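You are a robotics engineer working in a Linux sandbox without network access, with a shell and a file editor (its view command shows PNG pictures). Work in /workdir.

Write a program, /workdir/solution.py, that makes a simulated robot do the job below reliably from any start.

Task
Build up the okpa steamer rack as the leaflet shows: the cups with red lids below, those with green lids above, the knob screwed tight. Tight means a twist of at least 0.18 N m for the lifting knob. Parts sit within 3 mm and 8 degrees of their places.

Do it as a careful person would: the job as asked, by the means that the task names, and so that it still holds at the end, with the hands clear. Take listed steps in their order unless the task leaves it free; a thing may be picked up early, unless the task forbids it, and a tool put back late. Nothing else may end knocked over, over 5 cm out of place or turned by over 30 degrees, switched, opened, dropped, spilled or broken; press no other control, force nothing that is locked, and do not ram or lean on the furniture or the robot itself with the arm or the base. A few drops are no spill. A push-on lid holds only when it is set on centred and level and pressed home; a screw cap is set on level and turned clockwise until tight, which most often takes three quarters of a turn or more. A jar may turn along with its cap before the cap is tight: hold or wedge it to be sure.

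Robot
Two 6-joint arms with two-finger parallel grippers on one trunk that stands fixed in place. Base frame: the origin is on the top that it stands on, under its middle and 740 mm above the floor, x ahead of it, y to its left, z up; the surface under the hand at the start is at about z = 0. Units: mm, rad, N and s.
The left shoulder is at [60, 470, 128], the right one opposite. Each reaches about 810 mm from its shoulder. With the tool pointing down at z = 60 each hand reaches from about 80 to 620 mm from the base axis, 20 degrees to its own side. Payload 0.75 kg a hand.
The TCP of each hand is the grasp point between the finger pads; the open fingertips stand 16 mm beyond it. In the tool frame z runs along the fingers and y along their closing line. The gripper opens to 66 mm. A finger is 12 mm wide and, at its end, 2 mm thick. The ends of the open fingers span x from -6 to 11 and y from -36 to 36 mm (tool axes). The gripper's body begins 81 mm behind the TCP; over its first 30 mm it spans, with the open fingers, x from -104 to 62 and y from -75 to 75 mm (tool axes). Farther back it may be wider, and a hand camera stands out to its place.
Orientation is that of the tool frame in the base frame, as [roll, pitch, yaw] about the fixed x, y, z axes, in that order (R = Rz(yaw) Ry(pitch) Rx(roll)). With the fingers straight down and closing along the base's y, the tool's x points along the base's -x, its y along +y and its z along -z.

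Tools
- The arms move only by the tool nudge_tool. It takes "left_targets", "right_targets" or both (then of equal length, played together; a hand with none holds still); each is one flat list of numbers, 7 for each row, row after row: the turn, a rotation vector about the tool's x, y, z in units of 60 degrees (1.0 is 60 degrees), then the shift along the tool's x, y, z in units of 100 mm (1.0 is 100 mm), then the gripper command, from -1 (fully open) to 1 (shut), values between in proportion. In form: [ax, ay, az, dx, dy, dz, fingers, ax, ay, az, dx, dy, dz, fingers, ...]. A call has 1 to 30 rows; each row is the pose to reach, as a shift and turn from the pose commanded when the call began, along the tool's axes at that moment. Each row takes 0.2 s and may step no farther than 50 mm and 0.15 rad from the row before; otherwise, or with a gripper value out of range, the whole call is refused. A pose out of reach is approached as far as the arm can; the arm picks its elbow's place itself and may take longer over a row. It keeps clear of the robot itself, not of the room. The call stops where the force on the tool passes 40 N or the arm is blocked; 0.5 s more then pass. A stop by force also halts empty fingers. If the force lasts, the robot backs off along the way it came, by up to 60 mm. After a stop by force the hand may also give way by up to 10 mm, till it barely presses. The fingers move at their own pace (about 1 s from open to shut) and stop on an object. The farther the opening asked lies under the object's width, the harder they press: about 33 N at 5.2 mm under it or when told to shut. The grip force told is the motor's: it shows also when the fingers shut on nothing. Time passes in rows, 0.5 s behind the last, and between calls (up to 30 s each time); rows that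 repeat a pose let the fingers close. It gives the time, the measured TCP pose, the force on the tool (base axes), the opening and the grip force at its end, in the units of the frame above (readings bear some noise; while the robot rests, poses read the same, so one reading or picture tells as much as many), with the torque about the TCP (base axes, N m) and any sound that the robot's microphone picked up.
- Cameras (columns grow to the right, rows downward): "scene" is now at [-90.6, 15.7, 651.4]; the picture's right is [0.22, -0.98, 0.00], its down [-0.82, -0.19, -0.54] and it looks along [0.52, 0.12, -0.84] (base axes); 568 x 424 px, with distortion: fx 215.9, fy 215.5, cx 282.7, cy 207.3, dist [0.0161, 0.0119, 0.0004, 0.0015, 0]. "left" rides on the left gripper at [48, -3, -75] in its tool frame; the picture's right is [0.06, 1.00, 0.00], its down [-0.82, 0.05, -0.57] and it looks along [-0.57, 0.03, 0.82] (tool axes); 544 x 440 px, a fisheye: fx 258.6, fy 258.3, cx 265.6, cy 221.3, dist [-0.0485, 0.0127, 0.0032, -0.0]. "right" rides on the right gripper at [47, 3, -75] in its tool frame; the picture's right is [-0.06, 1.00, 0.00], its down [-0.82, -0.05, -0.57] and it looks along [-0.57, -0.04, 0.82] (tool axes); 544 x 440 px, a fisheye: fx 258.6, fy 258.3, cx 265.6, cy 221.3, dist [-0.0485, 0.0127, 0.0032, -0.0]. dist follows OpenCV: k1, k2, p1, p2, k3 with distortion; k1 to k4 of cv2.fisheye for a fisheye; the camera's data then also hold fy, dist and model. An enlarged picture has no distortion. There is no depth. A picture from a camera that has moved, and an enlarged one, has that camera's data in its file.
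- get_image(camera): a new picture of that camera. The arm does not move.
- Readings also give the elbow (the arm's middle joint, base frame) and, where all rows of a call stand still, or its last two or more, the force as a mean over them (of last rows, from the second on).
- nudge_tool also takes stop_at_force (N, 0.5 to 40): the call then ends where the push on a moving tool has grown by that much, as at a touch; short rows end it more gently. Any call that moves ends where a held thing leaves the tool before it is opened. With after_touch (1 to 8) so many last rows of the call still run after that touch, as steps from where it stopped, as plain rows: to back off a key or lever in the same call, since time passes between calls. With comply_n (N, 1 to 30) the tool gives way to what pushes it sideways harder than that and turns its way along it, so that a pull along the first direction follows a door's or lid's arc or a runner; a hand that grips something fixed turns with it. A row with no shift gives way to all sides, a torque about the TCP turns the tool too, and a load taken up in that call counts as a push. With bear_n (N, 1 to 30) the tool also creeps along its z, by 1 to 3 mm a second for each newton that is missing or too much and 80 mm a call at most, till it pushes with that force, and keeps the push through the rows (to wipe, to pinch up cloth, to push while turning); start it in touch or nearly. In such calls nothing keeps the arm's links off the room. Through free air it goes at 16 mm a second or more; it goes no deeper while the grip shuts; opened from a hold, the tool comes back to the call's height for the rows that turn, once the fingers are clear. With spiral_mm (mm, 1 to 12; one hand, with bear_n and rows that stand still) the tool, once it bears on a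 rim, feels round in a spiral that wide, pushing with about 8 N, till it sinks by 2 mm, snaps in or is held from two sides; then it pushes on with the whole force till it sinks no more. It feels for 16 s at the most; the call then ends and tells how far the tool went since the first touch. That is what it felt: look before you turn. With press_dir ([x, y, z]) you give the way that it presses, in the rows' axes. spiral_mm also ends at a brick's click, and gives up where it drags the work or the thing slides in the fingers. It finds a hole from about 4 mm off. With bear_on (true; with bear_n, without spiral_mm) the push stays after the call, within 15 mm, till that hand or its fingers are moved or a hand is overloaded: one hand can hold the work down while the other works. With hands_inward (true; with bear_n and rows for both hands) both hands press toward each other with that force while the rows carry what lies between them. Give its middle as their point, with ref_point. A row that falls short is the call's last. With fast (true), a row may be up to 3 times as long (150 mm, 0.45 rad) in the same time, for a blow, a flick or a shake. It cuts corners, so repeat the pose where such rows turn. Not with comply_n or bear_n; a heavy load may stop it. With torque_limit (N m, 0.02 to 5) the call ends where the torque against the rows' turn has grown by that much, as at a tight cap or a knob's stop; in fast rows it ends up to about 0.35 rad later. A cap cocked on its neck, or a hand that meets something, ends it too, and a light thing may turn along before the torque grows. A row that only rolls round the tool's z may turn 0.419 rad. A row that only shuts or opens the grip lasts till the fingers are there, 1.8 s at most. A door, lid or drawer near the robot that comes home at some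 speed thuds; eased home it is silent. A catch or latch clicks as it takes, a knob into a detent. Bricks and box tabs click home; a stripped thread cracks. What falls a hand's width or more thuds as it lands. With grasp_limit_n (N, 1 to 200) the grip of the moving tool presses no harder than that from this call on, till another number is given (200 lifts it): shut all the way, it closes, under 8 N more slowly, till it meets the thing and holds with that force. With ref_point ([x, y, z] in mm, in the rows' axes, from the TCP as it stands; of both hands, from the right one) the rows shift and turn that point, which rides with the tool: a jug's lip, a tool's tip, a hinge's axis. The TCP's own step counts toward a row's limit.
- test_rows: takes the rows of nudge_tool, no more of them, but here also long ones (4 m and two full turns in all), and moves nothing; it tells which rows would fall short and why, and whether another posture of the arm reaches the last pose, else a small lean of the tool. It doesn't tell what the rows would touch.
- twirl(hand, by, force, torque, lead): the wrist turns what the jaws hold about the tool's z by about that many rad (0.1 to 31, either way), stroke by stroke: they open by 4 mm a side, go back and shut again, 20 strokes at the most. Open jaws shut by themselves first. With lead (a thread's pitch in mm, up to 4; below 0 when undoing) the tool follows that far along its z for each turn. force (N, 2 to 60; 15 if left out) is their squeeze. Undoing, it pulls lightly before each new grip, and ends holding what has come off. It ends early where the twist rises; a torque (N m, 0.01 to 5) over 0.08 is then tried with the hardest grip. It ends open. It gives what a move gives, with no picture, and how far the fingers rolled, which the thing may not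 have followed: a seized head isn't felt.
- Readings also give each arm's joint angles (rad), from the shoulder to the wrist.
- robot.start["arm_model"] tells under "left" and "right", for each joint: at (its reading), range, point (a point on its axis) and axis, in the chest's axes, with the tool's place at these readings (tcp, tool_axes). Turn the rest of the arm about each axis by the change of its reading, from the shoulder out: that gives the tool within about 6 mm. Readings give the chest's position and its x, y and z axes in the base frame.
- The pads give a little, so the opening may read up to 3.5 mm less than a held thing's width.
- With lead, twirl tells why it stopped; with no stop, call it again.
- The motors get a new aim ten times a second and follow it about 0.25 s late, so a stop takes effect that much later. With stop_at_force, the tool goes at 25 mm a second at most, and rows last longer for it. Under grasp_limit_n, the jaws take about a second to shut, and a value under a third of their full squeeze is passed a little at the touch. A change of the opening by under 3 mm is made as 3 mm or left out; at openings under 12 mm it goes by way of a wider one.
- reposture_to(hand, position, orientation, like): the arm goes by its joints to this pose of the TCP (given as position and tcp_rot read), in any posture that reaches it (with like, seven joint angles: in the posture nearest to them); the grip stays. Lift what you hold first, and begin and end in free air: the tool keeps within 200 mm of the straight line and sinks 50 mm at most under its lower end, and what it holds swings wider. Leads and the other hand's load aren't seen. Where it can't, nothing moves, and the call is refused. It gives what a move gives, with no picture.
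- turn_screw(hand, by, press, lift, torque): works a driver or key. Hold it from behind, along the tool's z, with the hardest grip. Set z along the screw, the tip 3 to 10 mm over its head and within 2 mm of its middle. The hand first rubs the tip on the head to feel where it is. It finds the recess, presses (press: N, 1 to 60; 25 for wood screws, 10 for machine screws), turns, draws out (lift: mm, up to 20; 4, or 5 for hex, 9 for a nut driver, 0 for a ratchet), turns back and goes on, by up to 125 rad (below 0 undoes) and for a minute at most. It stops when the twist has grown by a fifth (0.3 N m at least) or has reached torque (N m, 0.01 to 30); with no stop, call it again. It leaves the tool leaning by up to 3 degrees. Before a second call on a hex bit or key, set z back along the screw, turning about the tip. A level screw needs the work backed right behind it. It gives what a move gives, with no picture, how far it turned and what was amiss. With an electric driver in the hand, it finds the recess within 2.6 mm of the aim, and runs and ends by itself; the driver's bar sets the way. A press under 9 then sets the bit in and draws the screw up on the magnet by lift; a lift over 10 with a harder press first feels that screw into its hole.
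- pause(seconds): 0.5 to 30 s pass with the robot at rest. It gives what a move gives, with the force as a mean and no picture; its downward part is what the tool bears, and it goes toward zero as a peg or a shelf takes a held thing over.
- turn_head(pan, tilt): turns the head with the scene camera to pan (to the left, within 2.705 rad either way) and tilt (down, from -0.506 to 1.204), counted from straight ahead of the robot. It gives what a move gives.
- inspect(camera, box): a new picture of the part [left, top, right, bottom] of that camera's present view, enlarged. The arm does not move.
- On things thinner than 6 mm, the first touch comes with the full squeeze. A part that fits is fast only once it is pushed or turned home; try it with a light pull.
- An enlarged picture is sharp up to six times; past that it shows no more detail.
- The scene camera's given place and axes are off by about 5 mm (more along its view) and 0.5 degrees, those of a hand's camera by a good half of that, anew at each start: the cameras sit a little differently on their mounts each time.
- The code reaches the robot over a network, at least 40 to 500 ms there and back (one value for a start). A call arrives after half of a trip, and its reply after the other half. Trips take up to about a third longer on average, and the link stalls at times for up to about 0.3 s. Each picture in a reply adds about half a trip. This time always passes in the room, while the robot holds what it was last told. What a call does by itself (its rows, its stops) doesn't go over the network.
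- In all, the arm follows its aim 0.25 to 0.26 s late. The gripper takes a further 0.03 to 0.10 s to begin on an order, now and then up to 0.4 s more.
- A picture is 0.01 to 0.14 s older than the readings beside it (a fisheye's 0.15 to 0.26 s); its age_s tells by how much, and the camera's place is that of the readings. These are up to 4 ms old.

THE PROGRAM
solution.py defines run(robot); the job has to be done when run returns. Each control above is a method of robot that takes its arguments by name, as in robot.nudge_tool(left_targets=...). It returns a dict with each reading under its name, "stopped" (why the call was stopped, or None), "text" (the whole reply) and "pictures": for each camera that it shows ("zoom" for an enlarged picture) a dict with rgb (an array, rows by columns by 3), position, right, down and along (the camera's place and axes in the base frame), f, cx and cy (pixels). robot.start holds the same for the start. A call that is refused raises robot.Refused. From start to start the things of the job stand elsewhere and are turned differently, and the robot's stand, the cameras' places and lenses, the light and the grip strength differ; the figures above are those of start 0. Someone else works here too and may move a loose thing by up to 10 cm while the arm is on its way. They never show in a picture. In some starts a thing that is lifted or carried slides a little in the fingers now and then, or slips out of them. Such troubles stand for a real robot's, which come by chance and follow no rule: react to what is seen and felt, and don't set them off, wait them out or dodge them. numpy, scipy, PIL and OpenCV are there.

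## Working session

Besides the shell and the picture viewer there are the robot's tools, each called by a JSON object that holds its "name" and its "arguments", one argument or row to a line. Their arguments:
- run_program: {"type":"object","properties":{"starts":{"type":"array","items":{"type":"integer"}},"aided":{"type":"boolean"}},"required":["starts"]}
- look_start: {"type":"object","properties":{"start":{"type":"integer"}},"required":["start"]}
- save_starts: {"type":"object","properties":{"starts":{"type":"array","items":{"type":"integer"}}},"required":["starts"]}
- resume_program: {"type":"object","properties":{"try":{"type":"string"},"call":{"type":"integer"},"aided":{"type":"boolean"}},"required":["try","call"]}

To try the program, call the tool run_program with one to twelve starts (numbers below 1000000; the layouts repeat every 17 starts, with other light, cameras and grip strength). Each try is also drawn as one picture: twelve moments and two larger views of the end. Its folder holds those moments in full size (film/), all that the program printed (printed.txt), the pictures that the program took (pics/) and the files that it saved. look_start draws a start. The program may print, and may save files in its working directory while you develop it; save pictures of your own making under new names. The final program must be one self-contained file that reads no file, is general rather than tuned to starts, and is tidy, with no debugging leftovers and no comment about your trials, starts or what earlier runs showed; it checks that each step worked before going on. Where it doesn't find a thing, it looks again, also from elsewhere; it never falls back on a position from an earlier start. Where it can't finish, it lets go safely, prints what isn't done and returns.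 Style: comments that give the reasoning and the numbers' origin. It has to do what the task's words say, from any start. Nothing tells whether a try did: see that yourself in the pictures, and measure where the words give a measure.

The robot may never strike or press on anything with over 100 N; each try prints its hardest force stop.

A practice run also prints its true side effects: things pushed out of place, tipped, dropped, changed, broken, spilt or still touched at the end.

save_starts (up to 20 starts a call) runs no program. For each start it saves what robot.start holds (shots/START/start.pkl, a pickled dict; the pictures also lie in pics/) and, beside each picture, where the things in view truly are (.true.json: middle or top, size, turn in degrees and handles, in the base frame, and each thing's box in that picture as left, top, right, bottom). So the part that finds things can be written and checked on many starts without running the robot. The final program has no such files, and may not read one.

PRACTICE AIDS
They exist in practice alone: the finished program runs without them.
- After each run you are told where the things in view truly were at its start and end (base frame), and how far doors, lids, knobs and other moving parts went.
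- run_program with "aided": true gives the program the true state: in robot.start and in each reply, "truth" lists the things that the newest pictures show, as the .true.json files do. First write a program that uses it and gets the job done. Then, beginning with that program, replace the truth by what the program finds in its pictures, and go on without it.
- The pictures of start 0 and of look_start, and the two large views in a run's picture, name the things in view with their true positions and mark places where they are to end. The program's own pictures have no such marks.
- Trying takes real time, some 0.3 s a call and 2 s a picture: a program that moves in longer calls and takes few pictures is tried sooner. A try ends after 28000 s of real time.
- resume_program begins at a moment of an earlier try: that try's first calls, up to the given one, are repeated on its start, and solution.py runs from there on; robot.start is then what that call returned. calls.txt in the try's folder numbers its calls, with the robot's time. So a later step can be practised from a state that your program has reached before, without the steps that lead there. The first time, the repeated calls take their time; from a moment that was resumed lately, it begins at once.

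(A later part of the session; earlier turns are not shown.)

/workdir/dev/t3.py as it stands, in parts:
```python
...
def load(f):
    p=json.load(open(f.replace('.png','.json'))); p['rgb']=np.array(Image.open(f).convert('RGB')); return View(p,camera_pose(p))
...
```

```bash
cd /workdir && cat src/f_plan.py src/g_job.py
```

```text
# ---------------------------------------------------------------- planning

# How a part is held: the TCP's heights on its axis and the tool's leans against that axis in degrees, the best
# first; the part's width there; the opening to come and go with; the squeeze. The tier needs a lean, so that the
# rod passes the gripper's body. A lying part needs one, so that it can be stood up. Thin cups take a light grip.
Hold = namedtuple('Hold', 'heights leans width opening force')
CUP_HOLD = Hold((52, 44), (0, 15, -15, 30, -30, 45, 55), 56, OPEN, 14)
HOLDS = {'tier': Hold((22,), (40, 45, 35, 50, 55), 23.8, 46, 200),
         'red cup': CUP_HOLD,
         'green cup': CUP_HOLD,
         'sleeve': Hold((32, 26), (0, 15, -15, 30, -30, 45, 55), 26, 46, 200),
         'knob': Hold((24,), (0, 15, 30, 45), 35, 58, 200)}
SPINS = np.arange(24) * 15 * DEG
LIFT = 85.0             # lifted by this, a part clears the cups that stand on the boards
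REACH = 590.0           # from shoulder to wrist, where 600 is the arm stretched out


def clearance(pieces, obstacles, floor):
    """For pieces at many poses, the least distance to the floor and the obstacles, up to 30 mm.

    Only fingers and parts are placed to the millimetre; all else counts as 5 mm thicker.
    """
    least = np.full(len(pieces[0].pose), 30.0)
    for piece in pieces:
        skin = piece.shape.skin
        slack = 0 if piece.kind or piece.shape in FINGER else 5
        middle = place(piece.pose, skin.mean(0, keepdims=True))[:, 0]
        bound = norm(skin - skin.mean(0), axis=1).max() + slack
        least = np.minimum(least, (piece.pose[:, 2, :3] @ skin.T).min(1) + piece.pose[:, 2, 3] - floor - slack)
        for obstacle in obstacles:
            near = (obstacle.distance(middle) - bound < least) & (least > 0)
            if near.any():
                points = place(inv(obstacle.pose) @ piece.pose[near], skin)
                least[near] = np.minimum(least[near], obstacle.shape.distance(points).min(1) - slack)
    return least


def grips_for(kind):
    """The tool's poses in a part's frame, by hold and by spin about the part's axis; and what each hold costs."""
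    hold = HOLDS[kind]
    holds = list(itertools.product(enumerate(hold.heights), enumerate(hold.leans)))
    grips = np.array([pose(height * Z) @ about(Y, -lean * DEG) @ DOWN for (_, height), (_, lean) in holds])
    return about(Z, SPINS) @ grips[:, None], np.array([i + .3 * j for (i, _), (j, _) in holds])


def on_rod(room, at):
    return norm((at - room.rack[0].pose)[:2, 3]) < 20


def rise_for(room, at):
    """How far a part goes straight up from that pose, or down to it: clear of the stud if it is on the rod."""
    return room.rack[0].pose[2, 3] + STUD_TOP + 22 - at[2, 3] if on_rod(room, at) else LIFT


def hand_costs(room, arm, thing, at, grips, least=3):
    """What each grip costs with the part at that pose, the straight way up from it included; and its readings."""
    tools = at @ grips
    q = arm.joints(np.array([lifted(tools, height) for height in np.linspace(0, rise_for(room, at), 5)]))
    spare = np.minimum(q - JOINT_RANGE[0], JOINT_RANGE[1] - q).min((0, -1))
    stretch = 2 * FOREARM * np.cos((q[..., 2] + arm.errors[2] - ELBOW_SET).min(0) / 2)
    bend = q[..., 4].min(0)     # a straight wrist whirls round at the smallest correction
    # The fingers must close about level, to pass down either side of the part.
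    fine = (spare > .2) & (stretch < REACH) & (bend > .25) & (abs(tools[..., 2, 1]) < .1)
    fingers, body = np.full((2, *fine.shape), -np.inf)
    if fine.any():
        floor = min(place(at, thing.shape.skin)[:, 2].min(), BOARD)
        pieces = arm.pieces(q[:, fine].reshape(-1, 6), HOLDS[thing.kind].opening)
        others = [other for other in room.things if other is not thing] + FIXTURES
        fingers[fine], body[fine] = (clearance(some, others, floor).reshape(5, -1).min(0) for some in (pieces[:4], pieces[4:]))
    cost = (25 * np.exp(-fingers / 3) + 12 * np.exp(-body / 6)
            + 3 * ramp(stretch, 535, REACH) + 2 * ramp(-bend, -.7, -.25) + ramp(-spare, -.6, -.2))
    return np.where(np.minimum(fingers, body) > least, cost, np.inf), np.nan_to_num(q[0])


def may_spin(room, thing, goal, angles):
    """By which angles a part may end up spun against its goal: any, but for a tier's square hole on the rod."""
    return (abs(wrap(angles, np.pi / 2)) < .01) | (thing.kind != 'tier' or not on_rod(room, goal))


def plan_take(room, thing, goals):
    """The best arm and grip for taking a part to one of the goals, or None."""
    if thing.kind != 'tier':        # a round part's frame is spun till its y is level, as the fingers must close
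        thing.pose = thing.pose @ about(Z, np.arctan2(-thing.pose[2, 1], -thing.pose[2, 0]))
    grips, hold_costs = grips_for(thing.kind)
    options = []
    for arm in room.arms:
        take, q_take = hand_costs(room, arm, thing, thing.pose, grips)
        holds = np.isfinite(take).any(1)
        for goal in goals:
            if thing.kind == 'knob' and on_rod(room, goal):     # it is twirled about the tool's own axis
                holds[1:] = False
            if holds.any():
                put, q_put = hand_costs(room, arm, thing, goal, grips[holds])
                swing = abs(q_put[:, :, None] - q_take[holds, None]).sum(-1)
                cost = put[:, :, None] + take[holds, None] + hold_costs[holds, None, None] + .3 * swing
                cost[:, ~may_spin(room, thing, goal, SPINS[:, None] - SPINS)] = np.inf
                hold, _, spin = np.unravel_index(cost.argmin(), cost.shape)
                options.append((cost.min(), arm, grips[holds][hold, spin]))
    cost, arm, grip = min(options, key=lambda option: option[0], default=(np.inf, None, None))
    return (arm, grip) if np.isfinite(cost) else None


def plan_put(room, arm, goals):
    """The best end pose for the part that the arm holds, as it sits in the fingers now; or None."""
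    options = []
    for goal in goals:
        cost, q = hand_costs(room, arm, arm.load, goal, about(Z, SPINS) @ arm.grip, least=.1)
        cost = np.where(may_spin(room, arm.load, goal, SPINS), cost + .3 * abs(q - arm.q).sum(1), np.inf)
        options.append((cost.min(), goal @ about(Z, SPINS[cost.argmin()])))
    cost, goal = min(options, key=lambda option: option[0], default=(np.inf, None))
    return goal if np.isfinite(cost) else None


def way_to(room, arm, q):
    """Readings from here to q that keep clear of everything; where the straight way doesn't, it bulges up and in."""
    obstacles = [thing for thing in room.things if thing is not arm.load] + FIXTURES
    ways = []
    for lift, tuck in [(0, 0)] + list(itertools.product((4, 8, 13, 20, 30), (0, .8))):
        bulge = lift * DEG * np.array([0, -1, tuck, 0, 0, 0])
        path = np.vstack([arm.q, arm.arc(q, bulge, stride=12)])
        pieces = arm.pieces(path, max(arm.width, arm.opening))
        if arm.load:
            pieces.append(Thing(arm.load.shape, arm.tool(path) @ inv(arm.grip), arm.load.kind))
        # The floor is at the cups' height: one may have been moved under the way unseen.
        free = clearance(pieces, obstacles, BOARD + 51)
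        # The way needs 20 mm, except near an end that has less itself.
        steps = np.arange(len(path))
        spare = (free - np.minimum(np.minimum(free[0] + 2 * steps, free[-1] + 2 * steps[::-1]) - 3, 20)).min()
        ways.append((spare, bulge))
        if spare >= 0:
            break
    spare, bulge = max(ways, key=lambda way: way[0])
    if spare < -10:
        raise Trouble(f'no free way for the {arm.name} arm')
    return arm.arc(q, bulge)


# --------------------------------------------------------------------- job

ORDER = ['tier'] + ['red cup'] * 4 + ['sleeve', 'tier'] + ['green cup'] * 4 + ['knob']      # as on the leaflet

# Postures for Arm.posture. Parked, a hand hides none of the table from the scene camera.
# The lookouts pass over all the parts, and move every joint well, so that its zero can be told from the others'.
PARK = (0, 270, 260, 0, 0)
LOOKOUTS = [(10, 300, 230, 0, 0), (5, 380, 170, 10, 80), (30, 330, 220, -10, -90), (55, 420, 240, 15, -100),
            (60, 450, 230, 35, 0), (62, 440, 235, 0, 110), (80, 280, 190, -5, 50), (20, 350, 170, 30, 0)]


class Job:
    def __init__(self, robot):
        self.robot, self.room = robot, Room(robot)

    def travel(self, arm, q):
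        arm.follow(way_to(self.room, arm, q), rest=3)

    def park(self, arm):
        self.travel(arm, arm.posture(*PARK))

    def calibrate(self, arm):
        room = self.room
        for lookout in LOOKOUTS:
            self.travel(arm, arm.posture(*lookout))
            view = room.hand_view(arm)
            covariance = locate(view, [thing for thing in room.things if thing.shape.radius > 20])
            if covariance is not None:
                arm.learn(view.pose, covariance)
                if room.missing():
                    room.search(plan_view([view]), [view])
        self.park(arm)

    def prepare(self):
        for arm in self.room.arms:
            self.park(arm)
        self.room.survey()
        self.room.set_level()
        for arm in self.room.arms:
            self.calibrate(arm)

    def places(self, kind):
        """The free places for the next part."""
        rack = self.room.rack
        if 'cup' not in kind:
            height = COLLAR + sum(thing.shape.height for thing in rack if thing.kind in ('tier', 'sleeve'))
            return [rack[0].pose @ pose(height * Z)]
        tier = [thing for thing in rack if thing.kind == 'tier'][-1]
        holes = [tier.pose @ pose((x, y, PLATE - CUP_SHOULDER)) for x, y, _ in HOLES]
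        return [hole for hole in holes if all(norm((thing.pose - hole)[:3, 3]) > 20 for thing in rack)]

    def take(self, arm, thing, grip):
        room, hold = self.room, HOLDS[thing.kind]
        rise = rise_for(room, thing.pose)
        arm.opening = hold.opening
        self.travel(arm, arm.joints(lifted(thing.pose @ grip, rise)))
        for height in (32, 0):
            drift = room.look(arm, [thing], loose(thing))
            if thing.support < THERE:
                raise Trouble(f'the {thing.kind} is no longer where it was')
            goal = lifted(drift @ thing.pose @ grip, height)
            arm.follow(arm.line(goal, 12))
        arm.trim(goal, 1.5)
        arm.jaws(0, hold.force)
        if not -5 < arm.width - hold.width < 3:
            raise Trouble(f'the fingers closed to {arm.width:.0f} mm on the {thing.kind}')
        arm.load, arm.grip = thing, grip
        arm.follow(arm.line(lifted(arm.tool(), rise), 15))
        room.look(arm)

    def sight(self, arm):
        """Measures the load against the rack; returns the stand's pose."""
        room = self.room
        room.look(arm, room.rack, room.together())
        if not room.rack_shows() or arm.load.support < THERE:
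            raise Trouble('the rack or the part over it is not where it was')
        return room.rack[0].pose

    def hover(self, arm, entry):
        """Brings the load to 12 mm over the stud, from where a dip takes it to entry, a pose in the stand's frame."""
        over = STUD_TOP + 12 - entry[2, 3]
        arm.follow(arm.arc(arm.dipped(arm.joints(self.sight(arm) @ entry @ arm.grip), -over), stride=5))
        for _ in range(3):
            if arm.trim(self.sight(arm) @ entry @ arm.grip, .8):
                return

    def thread(self, arm, seat):
        """Gets a tier or the sleeve over the stud and the rod's tapered tip, onto its full square."""
        def height():
            return (inv(self.room.rack[0].pose) @ arm.load.pose)[2, 3]

        for x, y, turn in ((0, 0, 0), (1, 0, 2), (-1, 0, -2), (0, 1, 4), (0, -1, -4)):
            self.hover(arm, pose((x, y, SQUARE_TOP - seat[2, 3]), (0, 0, turn * DEG)) @ seat)
            # Dips of 10 mm press with some 15 N at the most.
            while height() > SQUARE_TOP - 3 and arm.dip(10) > 3:
                pass
            if height() <= SQUARE_TOP - 3:
                return
            arm.dip(height() - STUD_TOP - 15)
        raise Trouble(f'the {arm.load.kind} does not go onto the rod')

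    def lower(self, arm, goal):
        for _ in range(3):
            arm.follow(arm.line(lifted(goal, -1.5) @ arm.grip, 6))
            if (arm.load.pose - goal)[2, 3] < 1.5:
                return

    def put(self, arm, goal):
        room, thing = self.room, arm.load
        rise = rise_for(room, goal)
        seat = inv(room.rack[0].pose) @ goal
        self.travel(arm, arm.joints(lifted(goal, rise) @ arm.grip))
        if thing.kind == 'knob':
            return self.hover(arm, lifted(seat, 12))
        if on_rod(room, goal):
            self.thread(arm, seat)
        else:
            arm.follow(arm.line(self.sight(arm) @ lifted(seat, CUP_SHOULDER + 12) @ arm.grip, 12))
            arm.trim(self.sight(arm) @ lifted(seat, CUP_SHOULDER + 12) @ arm.grip, 2)
        self.lower(arm, room.rack[0].pose @ seat)
        arm.load = None
        arm.jaws(HOLDS[thing.kind].opening)
        arm.follow(arm.line(lifted(arm.tool(), rise), 15))
        thing.pose = room.rack[0].pose @ seat
        room.look(arm, [*room.rack, thing], room.together(thing), loose(thing))
        self.accept(thing)

    def accept(self, thing):
        """Counts a part to the rack if it was seen to sit in one of its places."""
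        for goal in self.places(thing.kind):
            off = inv(goal) @ thing.pose
            if thing.support > THERE and norm(off[:2, 3]) < 4 and abs(off[2, 3]) < 2.5 and tilt(off) < 6 * DEG:
                thing.pose = goal @ about(Z, heading(off))      # the fit of the parts is closer than the measurement
                self.room.rack.append(thing)
                return
        raise Trouble(f'the {thing.kind} does not sit in its place')

    def step(self):
        room = self.room
        kind = ORDER[len(room.rack) - 1]
        places = self.places(kind)
        for thing in sorted((t for t in room.things if t.kind == kind and t not in room.rack), key=lambda t: tilt(t.pose)):
            taker = plan_take(room, thing, places)
            if taker:
                break
        else:
            raise Trouble('no plan')
        arm, grip = taker
        for other in room.arms:
            if other is not arm and abs(other.q - other.posture(*PARK)).max() > .1:
                self.park(other)
        self.take(arm, thing, grip)
        goal = plan_put(room, arm, places)
        if goal is None:
            raise Trouble('no put')
        self.put(arm, goal)
```

```bash
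cd /workdir && cat dev/build.py dev/dbg.py dev/rec.py dev/x5.py dev/replay.py dev/t13.py dev/lay.py mont.py; ls shots | head -50
```

```text
"""python3 dev/build.py [driver.py ...] -> solution.py (and dev/core.py without driver)"""
import glob,sys
core=''.join(open(f).read() for f in sorted(glob.glob('/workdir/src/*.py')))
open('/workdir/dev/core.py','w').write(core)
open('/workdir/solution.py','w').write(core.rstrip('\n')+'\n'+''.join('\n\n'+open(f).read() for f in sys.argv[1:]))
def overlay(view,things,others=(),sc=2,crop=True):
    im=cv2.resize(np.clip(view.rgb,0,255).astype(np.uint8),None,fx=sc,fy=sc,interpolation=cv2.INTER_CUBIC)
    im=(255*(im/255.)**.8).astype(np.uint8)
    for t in things:
        P,uv,n,c,ro,sh=view.outline(t,(*things,*others))
        if not len(uv): continue
        o,w=view.crossings(uv,n,c,3); ok=((abs(o)<1.3)&(w>.2)).any(1)
        for u,k in zip(uv,ok):
            cv2.circle(im,tuple(int(a) for a in ((u+.5)*sc-.5)*16),18,(0,255,255) if k else (255,0,255),-1,cv2.LINE_AA,4)
    return im
def savepic(name,im): cv2.imwrite(name,im[...,::-1],[cv2.IMWRITE_JPEG_QUALITY,90] if name.endswith('jpg') else [])
def P(m): return '[%s | tilt %.2f,%.2f hd %.1f]'%(np.round(m[:3,3],1),np.degrees(m[0,2]),np.degrees(m[1,2]),np.degrees(heading(m)))
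np.set_printoptions(precision=2,suppress=True,linewidth=200)
# ---- development only: recorder, checkpoints, overlays
import pickle, time, os, io
LOG=[]
SAY=[]
def say(*a):
    SAY.append('[%d] '%len(LOG)+' '.join(map(str,a)))
    if 'End' in globals(): print(SAY[-1])
def finish():
    pickle.dump(LOG,open('log.pkl','wb')); open('say.txt','w').write('\n'.join(SAY)+'\n')
class Recorder:
    def __init__(s,robot): s.r=robot; s.start=robot.start; s.Refused=robot.Refused; s.truth=robot.start.get('truth'); pickle.dump(dict(robot.start,pictures={k:{a:b for a,b in p.items() if a!='rgb'} for k,p in robot.start['pictures'].items()}),open('start.pkl','wb'))
    def __getattr__(s,name):
        f=getattr(s.r,name)
        def call(**kw):
            r=f(**kw); small=dict(r); small['pictures']={k:{a:b for a,b in p.items() if a!='rgb'} for k,p in r.get('pictures',{}).items()}
            LOG.append((name,kw,small))
            if r.get('truth'): s.truth=r['truth']
            if r.get('stopped'): say('STOP',name,r['stopped'])
            return r
        return call
_blocks=FINGER+[b for _,b in BODY]
class _P(pickle.Pickler):
    def persistent_id(s,o):
        if isinstance(o,Recorder): return 'robot'
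        if isinstance(o,Shape):
            for k,v in SHAPES.items():
                if v is o: return k
        if isinstance(o,type) and o.__name__ in('Job','Room','Arm','Thing'): return 'class '+o.__name__
class _U(pickle.Unpickler):
    def persistent_load(s,i): return s.robot if i=='robot' else globals()[i[6:]] if i.startswith('class ') else SHAPES[i]
def checkpoint(job,tag=''):
    with open('cp_%03d%s.pkl'%(len(LOG),tag),'wb') as f: _P(f).dump(job)
def restore(path,robot):
    u=_U(open(path,'rb')); u.robot=robot; return u.load()
_fit=fit; LAST={}
def fit(views,things,freedoms,others=(),span=8):
    LAST.update(views=views,things=things,others=others); return _fit(views,things,freedoms,others,span)
_look=Room.look
def look(self,arm,subject=(),*a,**k):
    before=[t.pose for t in subject[:1]]; g0=arm.grip
    d=_look(self,arm,subject,*a,**k)
    ims=[overlay(v,LAST['things'],LAST['others'],1) for v in LAST['views']]
    H=max(i.shape[0] for i in ims); savepic('look_%03d.jpg'%len(LOG),np.hstack([np.pad(i,((0,H-i.shape[0]),(0,0),(0,0))) for i in ims]))
    if VERBOSE:
        g=gap(arm.tool(),inv(d)@arm.tool()); o='look %s drift %s %s'%(arm.name[0],g[:3].round(1),(g[3:]/DEG).round(1))
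        if subject: g=gap(before[0],subject[0].pose); o+=' | %s %.2f by %s %s'%(subject[0].kind,subject[0].support,g[:3].round(1),(g[3:]/DEG).round(1))
        if arm.load: g=gap(np.eye(4),inv(arm.grip)@g0); o+=' | load %.2f by %s %s'%(arm.load.support,g[:3].round(1),(g[3:]/DEG).round(1))
        say(o)
    return d
Room.look=look
_follow=Arm.follow
def follow(self,path,*a,**k):
    _follow(self,path,*a,**k)
    if VERBOSE>1:
        g=gap(self.tool(path[-1]),self.tool()); say('move',self.name[0],len(path),'z %.1f'%self.tool()[2,3],'miss',g[:3].round(1),(g[3:]/DEG).round(1),'F',self.reply[self.name+'_ft_force'],'w',self.width,self.reply[self.name+'_grip_force'])
Arm.follow=follow
VERBOSE=1
def sounds():
    for i,(n,k,r) in enumerate(LOG):
        if r.get('sound') or r.get('sounds'): print('sound',i+1,r.get('sound') or r.get('sounds'))
_dip=Arm.dip
def dip(self,d):
    r=_dip(self,d)
    if VERBOSE and self.load: say('dip %.0f -> %.1f'%(d,r),P(inv(JOB[0].room.rack[0].pose)@self.load.pose),self.reply[self.name+'_ft_force'])
    return r
Arm.dip=dip
JOB=[]
_accept=Job.accept
def accept(self,thing):
    off=min((inv(g)@thing.pose for g in self.places(thing.kind)),key=lambda m:norm(m[:3,3])); say('ACCEPT?',thing.kind,'%.2f'%thing.support,P(off))
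    return _accept(self,thing)
Job.accept=accept
def run(robot):
    global VERBOSE
    rec=Recorder(robot); job=restore('/workdir/runs/009_start46/cp_061.pkl',rec); JOB.append(job)
    try:
        job.room.survey()
        for k in range(12):
            job.step(); checkpoint(job)
    except Trouble as e: say('TROUBLE',e); print(e)
    finally: finish()
"""offline replay of a run: from replay import *; job,rec=replay('runs/008_start46', cp=None)"""
import sys,glob,json,os,pickle
sys.path.insert(0,'/workdir/dev')
exec(open('/workdir/dev/core.py').read()); exec(open('/workdir/dev/dbg.py').read()); exec(open('/workdir/dev/rec.py').read())
class End(Exception): pass
class Fake:
    class Refused(Exception): pass
    def __init__(s,run,at=0):
        s.run=run; s.log=pickle.load(open(run+'/log.pkl','rb')); s.i=at
        s.files=sorted(glob.glob(run+'/pics/*.png')); s.byc={}
        k=3
        for i,(n,kw,r) in enumerate(s.log):
            for c in r['pictures']: s.byc[i,c]=s.files[k]; k+=1
        s.start=s.first()
    def rgb(s,f): return cv2.imread(f)[...,::-1].copy()
    def first(s):
        st=pickle.load(open(s.run+'/start.pkl','rb'))
        for c,p in st['pictures'].items(): p['rgb']=s.rgb(glob.glob(s.run+'/pics/000_%s.png'%c)[0])
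        return st
    def __getattr__(s,name):
        def call(**kw):
            if s.i>=len(s.log) or s.log[s.i][0]!=name: raise End('log has %s at %d, asked %s'%(s.log[s.i][0] if s.i<len(s.log) else None,s.i,name))
            r=dict(s.log[s.i][2]); r['pictures']={c:dict(p,rgb=s.rgb(s.byc[s.i,c])) for c,p in r['pictures'].items()}; s.i+=1
            return r
        return call
def replay(run,cp=None):
    run=os.path.abspath(run); os.makedirs('/tmp/rp',exist_ok=True); os.chdir('/tmp/rp')
    fake=Fake(run,cp or 0); rec=Recorder(fake); LOG[:]=fake.log[:fake.i]
    return (restore(glob.glob(run+'/cp_%03d*.pkl'%cp)[0],rec) if cp else Job(rec)),fake
# offline planner test on true layouts
from core import *
exec(open('/workdir/dev/dbg.py').read())
from lay import layout
import pickle,time,sys
KEY={'stand':'stand','tier':'tier','red cup':'red okpa','green cup':'green okpa','sleeve':'sleeve','knob':'knob'}
def fake(s):
    class R: start=pickle.load(open(f'shots/{s}/start.pkl','rb'))
    job=Job(R); room=job.room
    for l in layout(s):
        for k,v in KEY.items():
            if v in l['name']:
                sh=SHAPES[k]; m=pose(l['centre'])@about(Z,l['yaw']*DEG)@about(Y,l['tilt']*DEG)@pose(-sh.height/2*Z)
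                m=lifted(m,l['foot_top_z'][0]-place(m,sh.skin)[:,2].min())
                t=Thing(sh,m,k); room.things.append(t)
                if k=='stand': room.rack.append(t)
    for a in room.arms: a.q=a.posture(*PARK)
    return job
if __name__=='__main__':
  for s in map(int,sys.argv[1:]):
    job=fake(s); room=job.room; o=[]; t0=time.time()
    for kind in ORDER:
        places=job.places(kind); C=sorted((t for t in room.things if t.kind==kind and t not in room.rack),key=lambda t:tilt(t.pose))
        for thing in C:
            tk=plan_take(room,thing,places)
            if tk: break
        if not tk: thing=C[0]; o.append('%s:NONE%s'%(kind[0],thing.middle[:2].round())); thing.pose=places[0]; room.rack.append(thing); continue
        arm,grip=tk; note=''
        for a in room.arms:
            if a is not arm:
                try: way_to(room,a,a.posture(*PARK))
                except Trouble: note+='!park'
                a.q=a.posture(*PARK)
        arm.opening=HOLDS[kind].opening; q=arm.joints(lifted(thing.pose@grip,LIFT))
        try: way_to(room,arm,q)
        except Trouble: note+='!to'
        arm.q=q; arm.load,arm.grip=thing,grip; goal=plan_put(room,arm,places); q=arm.joints(lifted(goal,rise_for(room,goal))@grip)
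        try: way_to(room,arm,q)
        except Trouble: note+='!put'
        arm.q=q; arm.load=None; thing.pose=goal; room.rack.append(thing)
        o.append('%s:%s%.0f%s'%(kind[0],arm.name[0],np.degrees(np.arctan2(-grip[2,0],-grip[2,2])),note))
    print(s,' '.join(o),'%.0fs'%(time.time()-t0),flush=True)
import json,glob
def layout(s):
    seen={}
    for c in('scene','left','right'):
        d=json.load(open(f'shots/{s}/pics/000_{c}.true.json'))
        k=[k for k in d if isinstance(d[k],list)][0] if 'things' not in d else 'things'
        for t in d[k]: seen[(t['name'],tuple(t['centre']))]=t
    return list(seen.values())
if __name__=='__main__':
    for s in range(17):
        L=layout(s); o=[]
        for n,a in (('stand','S'),('tier','T'),('red','r'),('green','g'),('sleeve','v'),('knob','k'),('left cup board','B')):
            for t in L:
                if n in t['name']:
                    o.append('%s(%d,%d%s%s)'%(a,t['centre'][0],t['centre'][1],',y%d'%t['yaw'] if a in 'ST' or t['tilt']>10 else '',',t%d'%t['tilt'] if t['tilt'] else ''))
        print(s,' '.join(o))
import sys
from PIL import Image, ImageDraw
def mont(files,out,cols=3,scale=1.0):
    ims=[Image.open(f).convert('RGB') for f in files]
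    if scale!=1: ims=[i.resize((int(i.width*scale),int(i.height*scale)),Image.LANCZOS) for i in ims]
    w=max(i.width for i in ims);h=max(i.height for i in ims)
    rows=(len(ims)+cols-1)//cols
    m=Image.new('RGB',(w*cols,h*rows))
    for k,i in enumerate(ims):
        ImageDraw.Draw(i).text((3,3),files[k].split('/')[-1],fill=(255,255,0))
        m.paste(i,(w*(k%cols),h*(k//cols)))
    m.save(out)
if __name__=='__main__':
    mont(sys.argv[4:],sys.argv[1],int(sys.argv[2]),float(sys.argv[3]))
0
1
10
11
12
13
14
15
16
2
3
4
5
6
7
8
9
```

View /workdir/start0/pics/000_scene.png

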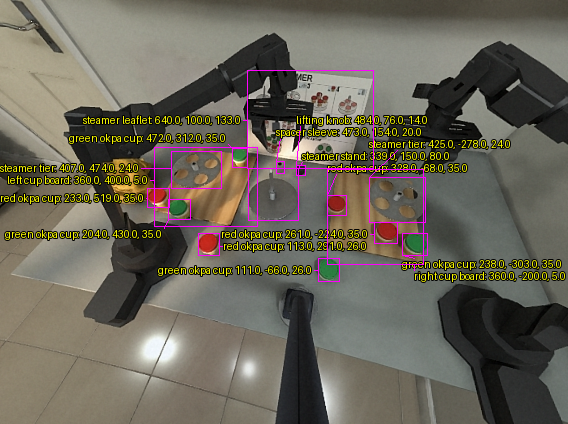

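```bash
cd /workdir && PYTHONPATH=dev python3 dev/lay.py; cat runs/012_start46/say.txt | tail -70; cat shots/0/pics/000_scene.true.json | head -c 2500
```

```text
0 S(339,150,y90) T(407,474,y85) T(425,-278,y-102) r(113,291) r(261,-224) r(233,519) r(328,-68) g(238,-303) g(204,430) g(111,-66) g(472,312) v(473,154) k(484,76) B(360,400)
1 S(336,68,y-82) T(414,421,y89) T(414,-372,y-175) r(87,333) r(248,-199) r(115,219) r(488,-35) g(251,-337) g(271,356) g(234,-110,t2) g(397,226) v(475,269) k(387,-163) B(360,350)
2 S(293,74,y3) T(466,395,y-84) T(432,-328,y26) r(250,460) r(228,-261) r(162,233) r(481,48) g(227,-349) g(118,328) g(205,-130) g(501,-56) v(468,153) k(423,-86) B(351,341)
3 S(311,136,y25) T(418,490,y-90) T(443,-281,y174) r(211,587) r(259,-102) r(101,317) r(489,88) g(133,-242) g(213,450) g(103,-23) g(373,270,y-179,t75) v(426,279,y0,t90) k(393,-60) B(360,450)
4 S(330,50,y-90) T(418,390,y-90) T(479,-290,y-5) r(32,301) r(270,-268) r(130,233) r(483,55) g(238,-353) g(265,377) g(152,-110,y-99,t75) g(330,190,y33,t16) v(489,143) k(507,-134) B(360,350)
5 S(323,22,y-105) T(434,389,y167) T(467,-346,y-25) r(259,260) r(238,-265) r(256,375) r(493,-44) g(211,-366) g(103,263) g(238,-177) g(359,167,y3,t75) v(491,50) k(461,-153) B(360,350)
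6 S(268,22,y4) T(461,390,y92) T(469,-350,y126) r(249,438) r(238,-265) r(205,220) r(352,-146) g(238,-353) g(85,284) g(92,-111) g(322,240) v(469,148) k(481,-13) B(350,346)
7 S(346,-25,y157) T(454,297,y2) T(496,-401,y-101) r(23,119) r(260,-372) r(235,216) r(323,-168,y172,t75) g(267,-460) g(79,289) g(136,-237) g(324,147) v(498,72) k(409,-225) B(360,250)
8 S(333,128,y104) T(499,429,y7,t5) T(412,-316,y-4) r(241,535) r(238,-215) r(91,258) r(479,-117) g(238,-303) g(225,431) g(163,-71,y95,t75) g(495,54) v(484,188) k(477,-20) B(336,405)
9 S(269,69,y27) T(504,416,y2) T(419,-391,y95,t5) r(273,478) r(231,-259) r(170,246) r(348,-65,y179,t75) g(230,-347) g(81,299) g(233,-135) g(329,248) v(466,-19) k(498,-116) B(363,352)
10 S(274,-39,y4) T(444,298,y-180) T(445,-404,y-12) r(276,244) r(240,-367) r(33,331) r(356,-228) g(252,-459) g(75,167) g(211,-223) g(365,134) v(489,77) k(489,4) B(365,256)
11 S(290,144,y-64) T(418,490,y-90) T(425,-267,y103) r(260,553) r(238,-165) r(207,445) r(336,-55) g(107,-245) g(135,338) g(112,-34) g(412,333) v(484,73) k(506,-28) B(360,450)
12 S(271,96,y176) T(396,396,y93) T(485,-334,y95) r(204,465) r(20,-296) r(66,237) r(444,-90,y-176,t75) g(261,-363) g(238,379) g(258,-262) g(482,-22) v(325,266) k(499,116) B(360,365)
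13 S(328,171,y166) T(418,490,y-90) T(443,-248,y-59) r(152,603,y16,t75) r(238,-165) r(275,341) r(334,45,y-165,t75) g(151,-267,y-146,t75) g(144,312) g(154,-16,y-117,t75) g(380,328) v(490,205) k(464,-53) B(360,450)
14 S(278,-52,y86) T(479,303,y-93) T(494,-395,y88) r(51,294) r(273,-316) r(130,148) r(469,-228) g(233,-442) g(274,382) g(126,-212) g(366,112) v(460,75,y-2,t90) k(466,-57) B(360,250)
15 S(307,40,y86) T(448,381,y175) T(485,-301,y-65) r(101,221) r(238,-245) r(268,343) r(475,61) g(264,-350) g(158,351) g(242,-157) g(404,163,y180,t75) v(472,138) k(488,-38) B(360,350)
16 S(325,7,y-91) T(424,384,y-89) T(445,-346,y161) r(53,252) r(241,-267) r(139,303) r(478,33) g(206,-361) g(236,214) g(114,-113) g(398,183,y-105,t16) v(370,258) k(494,-44) B(366,344)
[12] look r drift [-0.6 -0.8 -0.1] [-0.1 -0.2 -0.1] | tier 0.93 by [-0.  -0.2 -0.1] [ 0.1 -0.   0.1]
[15] look r drift [-0.3 -0.7  0.2] [ 0.1 -0.   0.1] | tier 0.94 by [ 0.1 -0.1 -0.1] [-0. -0. -0.]
[20] look r drift [-0.5 -0.8  0.4] [0.1 0.1 0.2] | load 0.88 by [-0.7 -0.6 -0.5] [-0.1  0.9  0.1]
[23] look r drift [ 1.2 -0.3 -0.4] [ 0.2 -0.3  0.1] | stand 0.91 by [0.7 0.2 0.3] [0.  0.1 0.8] | load 0.95 by [0.3 0.1 0.9] [ 0.1 -0.5  0.2]
[26] look r drift [-0.1 -0.4  0.3] [ 0.1 -0.2  0.2] | stand 0.86 by [-0.2 -0.   0.1] [-0.  -0.   0.5] | load 0.94 by [ 0.2  0.3 -1.3] [-0.2  0.2 -0.1]
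[30] look r drift [ 0.7 -0.3  1.4] [ 0.2 -0.2  0.1] | stand 0.89 by [-0.1  0.   0.1] [ 0.   0.  -0.3] | load 0.95 by [-1.2 -0.  -0.1] [ 0.1 -0.1  0.1]
[31] dip 10 -> 8.5 [[  1.5  -1.2 166.8] | tilt -0.55,-2.74 hd 90.1] [-1.7, 0.3, 1.4]
[32] dip 10 -> 10.7 [[  1.8  -1.4 156.1] | tilt -0.53,-1.63 hd 90.1] [-0.7, -5.6, -0.9]
[33] dip 10 -> 11.9 [[  1.8  -0.9 144.1] | tilt -0.34,-0.44 hd 90.0] [-1.8, -10.9, -3.2]
[34] dip 10 -> 0.2 [[  2.3   0.1 143.9] | tilt -0.74,-0.33 hd 90.0] [-2.6, -11.9, 5.1]
[35] dip -30 -> -29.1 [[  1.9  -0.8 173. ] | tilt -0.81,-3.01 hd 90.2] [0.5, 2.5, -5.4]
[37] look r drift [ 0.4 -0.3 -0.1] [-0.  -0.1  0.2] | stand 0.87 by [ 0.1 -0.1  0.2] [ 0.  -0.  -0.3] | load 0.96 by [ 1.2 -0.   0.8] [0.3 1.  0. ]
[40] look r drift [ 1.  -0.4  0.7] [ 0.1 -0.1  0. ] | stand 0.89 by [0.  0.  0.2] [ 0.  -0.   0.4] | load 0.97 by [-0.9 -0.3 -0.3] [0.  0.1 0.2]
[41] dip 10 -> 11.8 [[  1.5  -0.1 160.1] | tilt -0.09,-2.28 hd 91.6] [0.2, 0.6, 1.7]
[42] dip 10 -> 12.8 [[  1.9  -0.5 147.3] | tilt 0.09,-1.15 hd 91.3] [0.2, -3.3, -1.9]
[43] dip 10 -> 3.5 [[  1.7   0.3 143.8] | tilt -0.42,-0.45 hd 91.8] [-3.3, -6.4, 4.8]
[44] dip 10 -> -0.6 [[  2.2   0.8 144.3] | tilt -0.66,-0.65 hd 91.8] [-2.4, 0.1, 9.4]
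[45] dip -29 -> -27.5 [[  1.2  -2.5 171.9] | tilt -0.33,-3.21 hd 91.8] [0.9, 4.3, -4.5]
[47] look r drift [ 0.3 -0.1  0.5] [ 0.2 -0.2  0.1] | stand 0.89 by [-0.1 -0.   0.2] [-0.  -0.  -0.4] | load 0.94 by [0.2 0.6 0.1] [0.2 0.8 0.2]
[50] look r drift [ 0.8 -0.4 -0. ] [ 0.1 -0.2  0.2] | stand 0.85 by [0.1 0.1 0. ] [0.  0.  0.4] | load 0.97 by [ 0.2 -0.5  0.6] [-0.   0.1 -0.2]
[56] look r drift [ 0.8 -0.4 -0.2] [ 0.1 -0.2  0.4] | stand 0.85 by [-0.  -0.1  0.1] [ 0.  -0.  -0.2] | load 0.96 by [ 0.2 -0.1 -0. ] [ 0.1 -0.1  0.1]
[57] dip 10 -> 10.8 [[ -1.3  -1.1 152.3] | tilt 0.13,-1.34 hd 88.6] [-1.5, -4.9, -1.1]
[58] dip 10 -> 10.8 [[ -1.5  -0.8 141.4] | tilt 0.29,-0.24 hd 88.7] [-0.8, -5.9, -0.3]
[59] dip 10 -> 9.3 [[ -1.4  -0.2 132.2] | tilt 0.36,0.61 hd 88.7] [-0.2, -4.0, -1.0]
[64] look r drift [ 0.6 -0.5 -0.7] [-0.1 -0.4  0.2] | stand 0.96 by [0.1 0.  0.3] [-0.   0.1 -0.3]
[64] ACCEPT? tier 0.93 [[-0.9 -0.2  0.2] | tilt -0.17,-0.02 hd 89.7]
[68] look l drift [-0.3 -2.3 -0.6] [-0.1 -0.   0. ] | red cup 0.98 by [-0.2 -0.1 -0.6] [ 0.1  0.1 -0. ]
[71] look l drift [-0.6 -3.5  0.5] [-0.1 -0.2 -0. ] | red cup 0.95 by [-0.4 -0.5  1.4] [-0.1  0.2 -0. ]
[77] look l drift [-1.4 -2.1  1.1] [-0.4 -0.1  0. ] | load 0.97 by [-1.  -1.7 -1.2] [ 0.1 -0.1 -0.1]
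[80] look l drift [ 1.1 -1.8  0.3] [ 0.  -0.5  0.5] | stand 0.95 by [-0.   0.3 -0.7] [ 0.2 -0.1  0.1] | load 0.92 by [0.1 0.5 1.5] [-0.6 -0.2 -0.2]
[83] look l drift [ 1.3 -2.7  0.3] [ 0.1 -0.3  0.7] | stand 0.96 by [-0.  -0.  -0.7] [ 0.2 -0.1  0.1] | load 0.93 by [-0.  -0.8  0.1] [-0.6  0.1 -0.4]
[88] look l drift [ 2.6 -3.3  2.2] [0.7 0.2 0.3] | stand 0.77 by [ 0.3 -0.7  0.5] [-0.  -0.6 -0.7]
[88] ACCEPT? red cup 1.00 [[ 0.1 -1.1 -0.3] | tilt 0.23,0.29 hd 180.0]
[92] look l drift [ 0.5 -0.7 -0. ] [-0.  -0.1  0. ] | red cup 0.92 by [-0.7 -1.1  1.2] [ 0.1 -0.1  0. ]
[93] TROUBLE the left arm stopped short: out of reach
{"time_s": 0.0, "things": [{"name": "steamer stand", "centre": [339.0, 150.0, 80.0], "size": [180.0, 180.0, 159.0], "yaw": 90.0, "tilt": 0, "foot_top_z": [0.0, 159.0], "box": [248, 168, 298, 220]}, {"name": "steamer tier", "centre": [407.0, 474.0, 24.0], "size": [186.0, 186.0, 30.0], "yaw": 85.0, "tilt": 0, "foot_top_z": [9.0, 39.0], "box": [171, 151, 221, 188]}, {"name": "red okpa cup", "centre": [113.0, 291.0, 26.0], "size": [57.0, 57.0, 52.0], "yaw": -158.0, "tilt": 0, "foot_top_z": [0.0, 52.0], "box": [198, 233, 219, 255]}, {"name": "red okpa cup", "centre": [261.0, -224.0, 35.0], "size": [57.0, 57.0, 52.0], "yaw": 100.0, "tilt": 0, "foot_top_z": [9.0, 61.0], "box": [374, 222, 397, 243]}, {"name": "red okpa cup", "centre": [233.0, 519.0, 35.0], "size": [57.0, 57.0, 52.0], "yaw": -72.0, "tilt": 0, "foot_top_z": [9.0, 61.0], "box": [147, 188, 169, 207]}, {"name": "red okpa cup", "centre": [328.0, -68.0, 35.0], "size": [57.0, 57.0, 52.0], "yaw": 79.0, "tilt": 0, "foot_top_z": [9.0, 61.0], "box": [327, 195, 346, 215]}, {"name": "steamer tier", "centre": [425.0, -278.0, 24.0], "size": [186.0, 186.0, 30.0], "yaw": -102.0, "tilt": 0, "foot_top_z": [9.0, 39.0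], "box": [369, 177, 425, 222]}, {"name": "green okpa cup", "centre": [238.0, -303.0, 35.0], "size": [57.0, 57.0, 52.0], "yaw": 90.0, "tilt": 0, "foot_top_z": [9.0, 61.0], "box": [402, 233, 427, 255]}, {"name": "green okpa cup", "centre": [204.0, 430.0, 35.0], "size": [57.0, 57.0, 52.0], "yaw": 5.0, "tilt": 0, "foot_top_z": [9.0, 61.0], "box": [168, 199, 190, 219]}, {"name": "green okpa cup", "centre": [111.0, -66.0, 26.0], "size": [57.0, 57.0, 52.0], "yaw": 134.0, "tilt": 0, "foot_top_z": [0.0, 52.0], "box": [318, 258, 339, 281]}, {"name": "green okpa cup", "centre": [472.0, 312.0, 35.0], "size": [57.0, 57.0, 52.0], "yaw": 75.0, "tilt": 0, "foot_top_z": [9.0, 61.0], "box": [232, 148, 247, 167]}, {"name": "spacer sleeve", "centre": [473.0, 154.0, 20.0], "size": [26.0, 26.0, 40.0], "yaw": 31.0, "tilt": 0, "foot_top_z": [0.0, 40.0], "box": [276, 161, 284, 173]}, {"name": "lifting knob", "centre": [484.0, 76.0, 14.0], "size": [36.0, 34.0, 28.0], "yaw": 10.0, "tilt": 0, "foot_top_z": [0.0, 28.0], "box": [296, 165, 305, 175]}, {"name": "right cup board", "centre": [360.0, -200.0, 5.0], "size": [280.0, 320.0, 9.0], "yaw": -90.0, "tilt": 0, "foot_top_z": [0.0, 9.0], "box": [327, 169, 423, 264]}, {"name": "steamer leaflet", "centre": [640.0, 100.0, 133.0], "size": [420.0, 193.0, 265.0], "yaw": -90.0, "tilt": 0, "f
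```

```bash
cd /workdir && tail -5 runs/012_start46/calls.txt | cut -c1-300; python3 - <<'E'
import pickle
L=pickle.load(open('runs/012_start46/log.pkl','rb'))
print(L[-1][2]['text'])
print(L[-4][2]['text'])
E
```

```text
150 205.0 s nudge_tool
151 207.8 s nudge_tool
152 207.9 s get_image
153 208.0 s inspect
154 209.7 s nudge_tool
time_s: 209.7
left_position: [199.9, 470.9, 108.2]
left_tcp_rot: [3.107, 0.731, 1.199]
left_ft_force: [0.5, 2.2, 3.5]
left_ft_torque: [-0.16, 0.14, -0.02]
left_grip_width: 66.0
left_grip_force: 0.0
left_joint angles: [-0.613, -0.264, 0.0, 2.463, 0.41, 1.566, -2.679]
left_elbow: [43.1, 458.0, 432.9]
left hand out of reach, approached as far as the arm can: row 4 (row 4: the arm would meet the robot's body; short by 8.0 mm and 0.0 rad)
right_position: [330.5, -473.6, 265.5]
right_tcp_rot: [3.131, -0.001, 3.093]
right_ft_force: [1.5, 0.4, 1.1]
right_ft_torque: [-0.01, -0.06, 0.0]
right_grip_width: 45.9
right_grip_force: 0.1
right_joint angles: [-0.021, -0.284, 0.0, 1.747, 0.01, 1.682, 0.028]
right_elbow: [33.1, -469.1, 433.2]
left joints allow a turn about the tool's z of: [0.0, -2.269]
chest position: [-0.1, -0.0, 128.1]
chest axes: [[1.0, 0.0, 0.0], [0.0, 1.0, 0.0], [0.0, 0.0, 1.0]]
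head pan, tilt: [0.105, 1.14]
time_s: 207.8
left_position: [201.0, 471.0, 140.9]
left_tcp_rot: [3.105, 0.735, 1.203]
left_ft_force: [0.4, -1.2, 1.5]
left_mean force: [1.17, -0.61, 1.61]
left_ft_torque: [0.23, -0.11, 0.11]
left_grip_width: 66.0
left_grip_force: 0.0
left_joint angles: [-0.614, -0.332, 0.0, 2.395, 0.417, 1.691, -2.621]
left_elbow: [26.0, 445.8, 431.0]
right_position: [330.6, -473.6, 265.4]
right_tcp_rot: [3.133, -0.003, 3.093]
right_ft_force: [1.2, 0.3, 0.0]
right_mean force: [1.9, 0.33, -0.04]
right_ft_torque: [-0.02, 0.0, -0.03]
right_grip_width: 45.9
right_grip_force: 0.1
right_joint angles: [-0.021, -0.284, 0.0, 1.747, 0.01, 1.682, 0.028]
right_elbow: [33.1, -469.1, 433.2]
left joints allow a turn about the tool's z of: [0.349, -5.585]
chest position: [-0.1, -0.0, 128.1]
chest axes: [[1.0, 0.0, 0.0], [0.0, 1.0, 0.0], [0.0, 0.0, 1.0]]
head pan, tilt: [0.105, 1.14]
```

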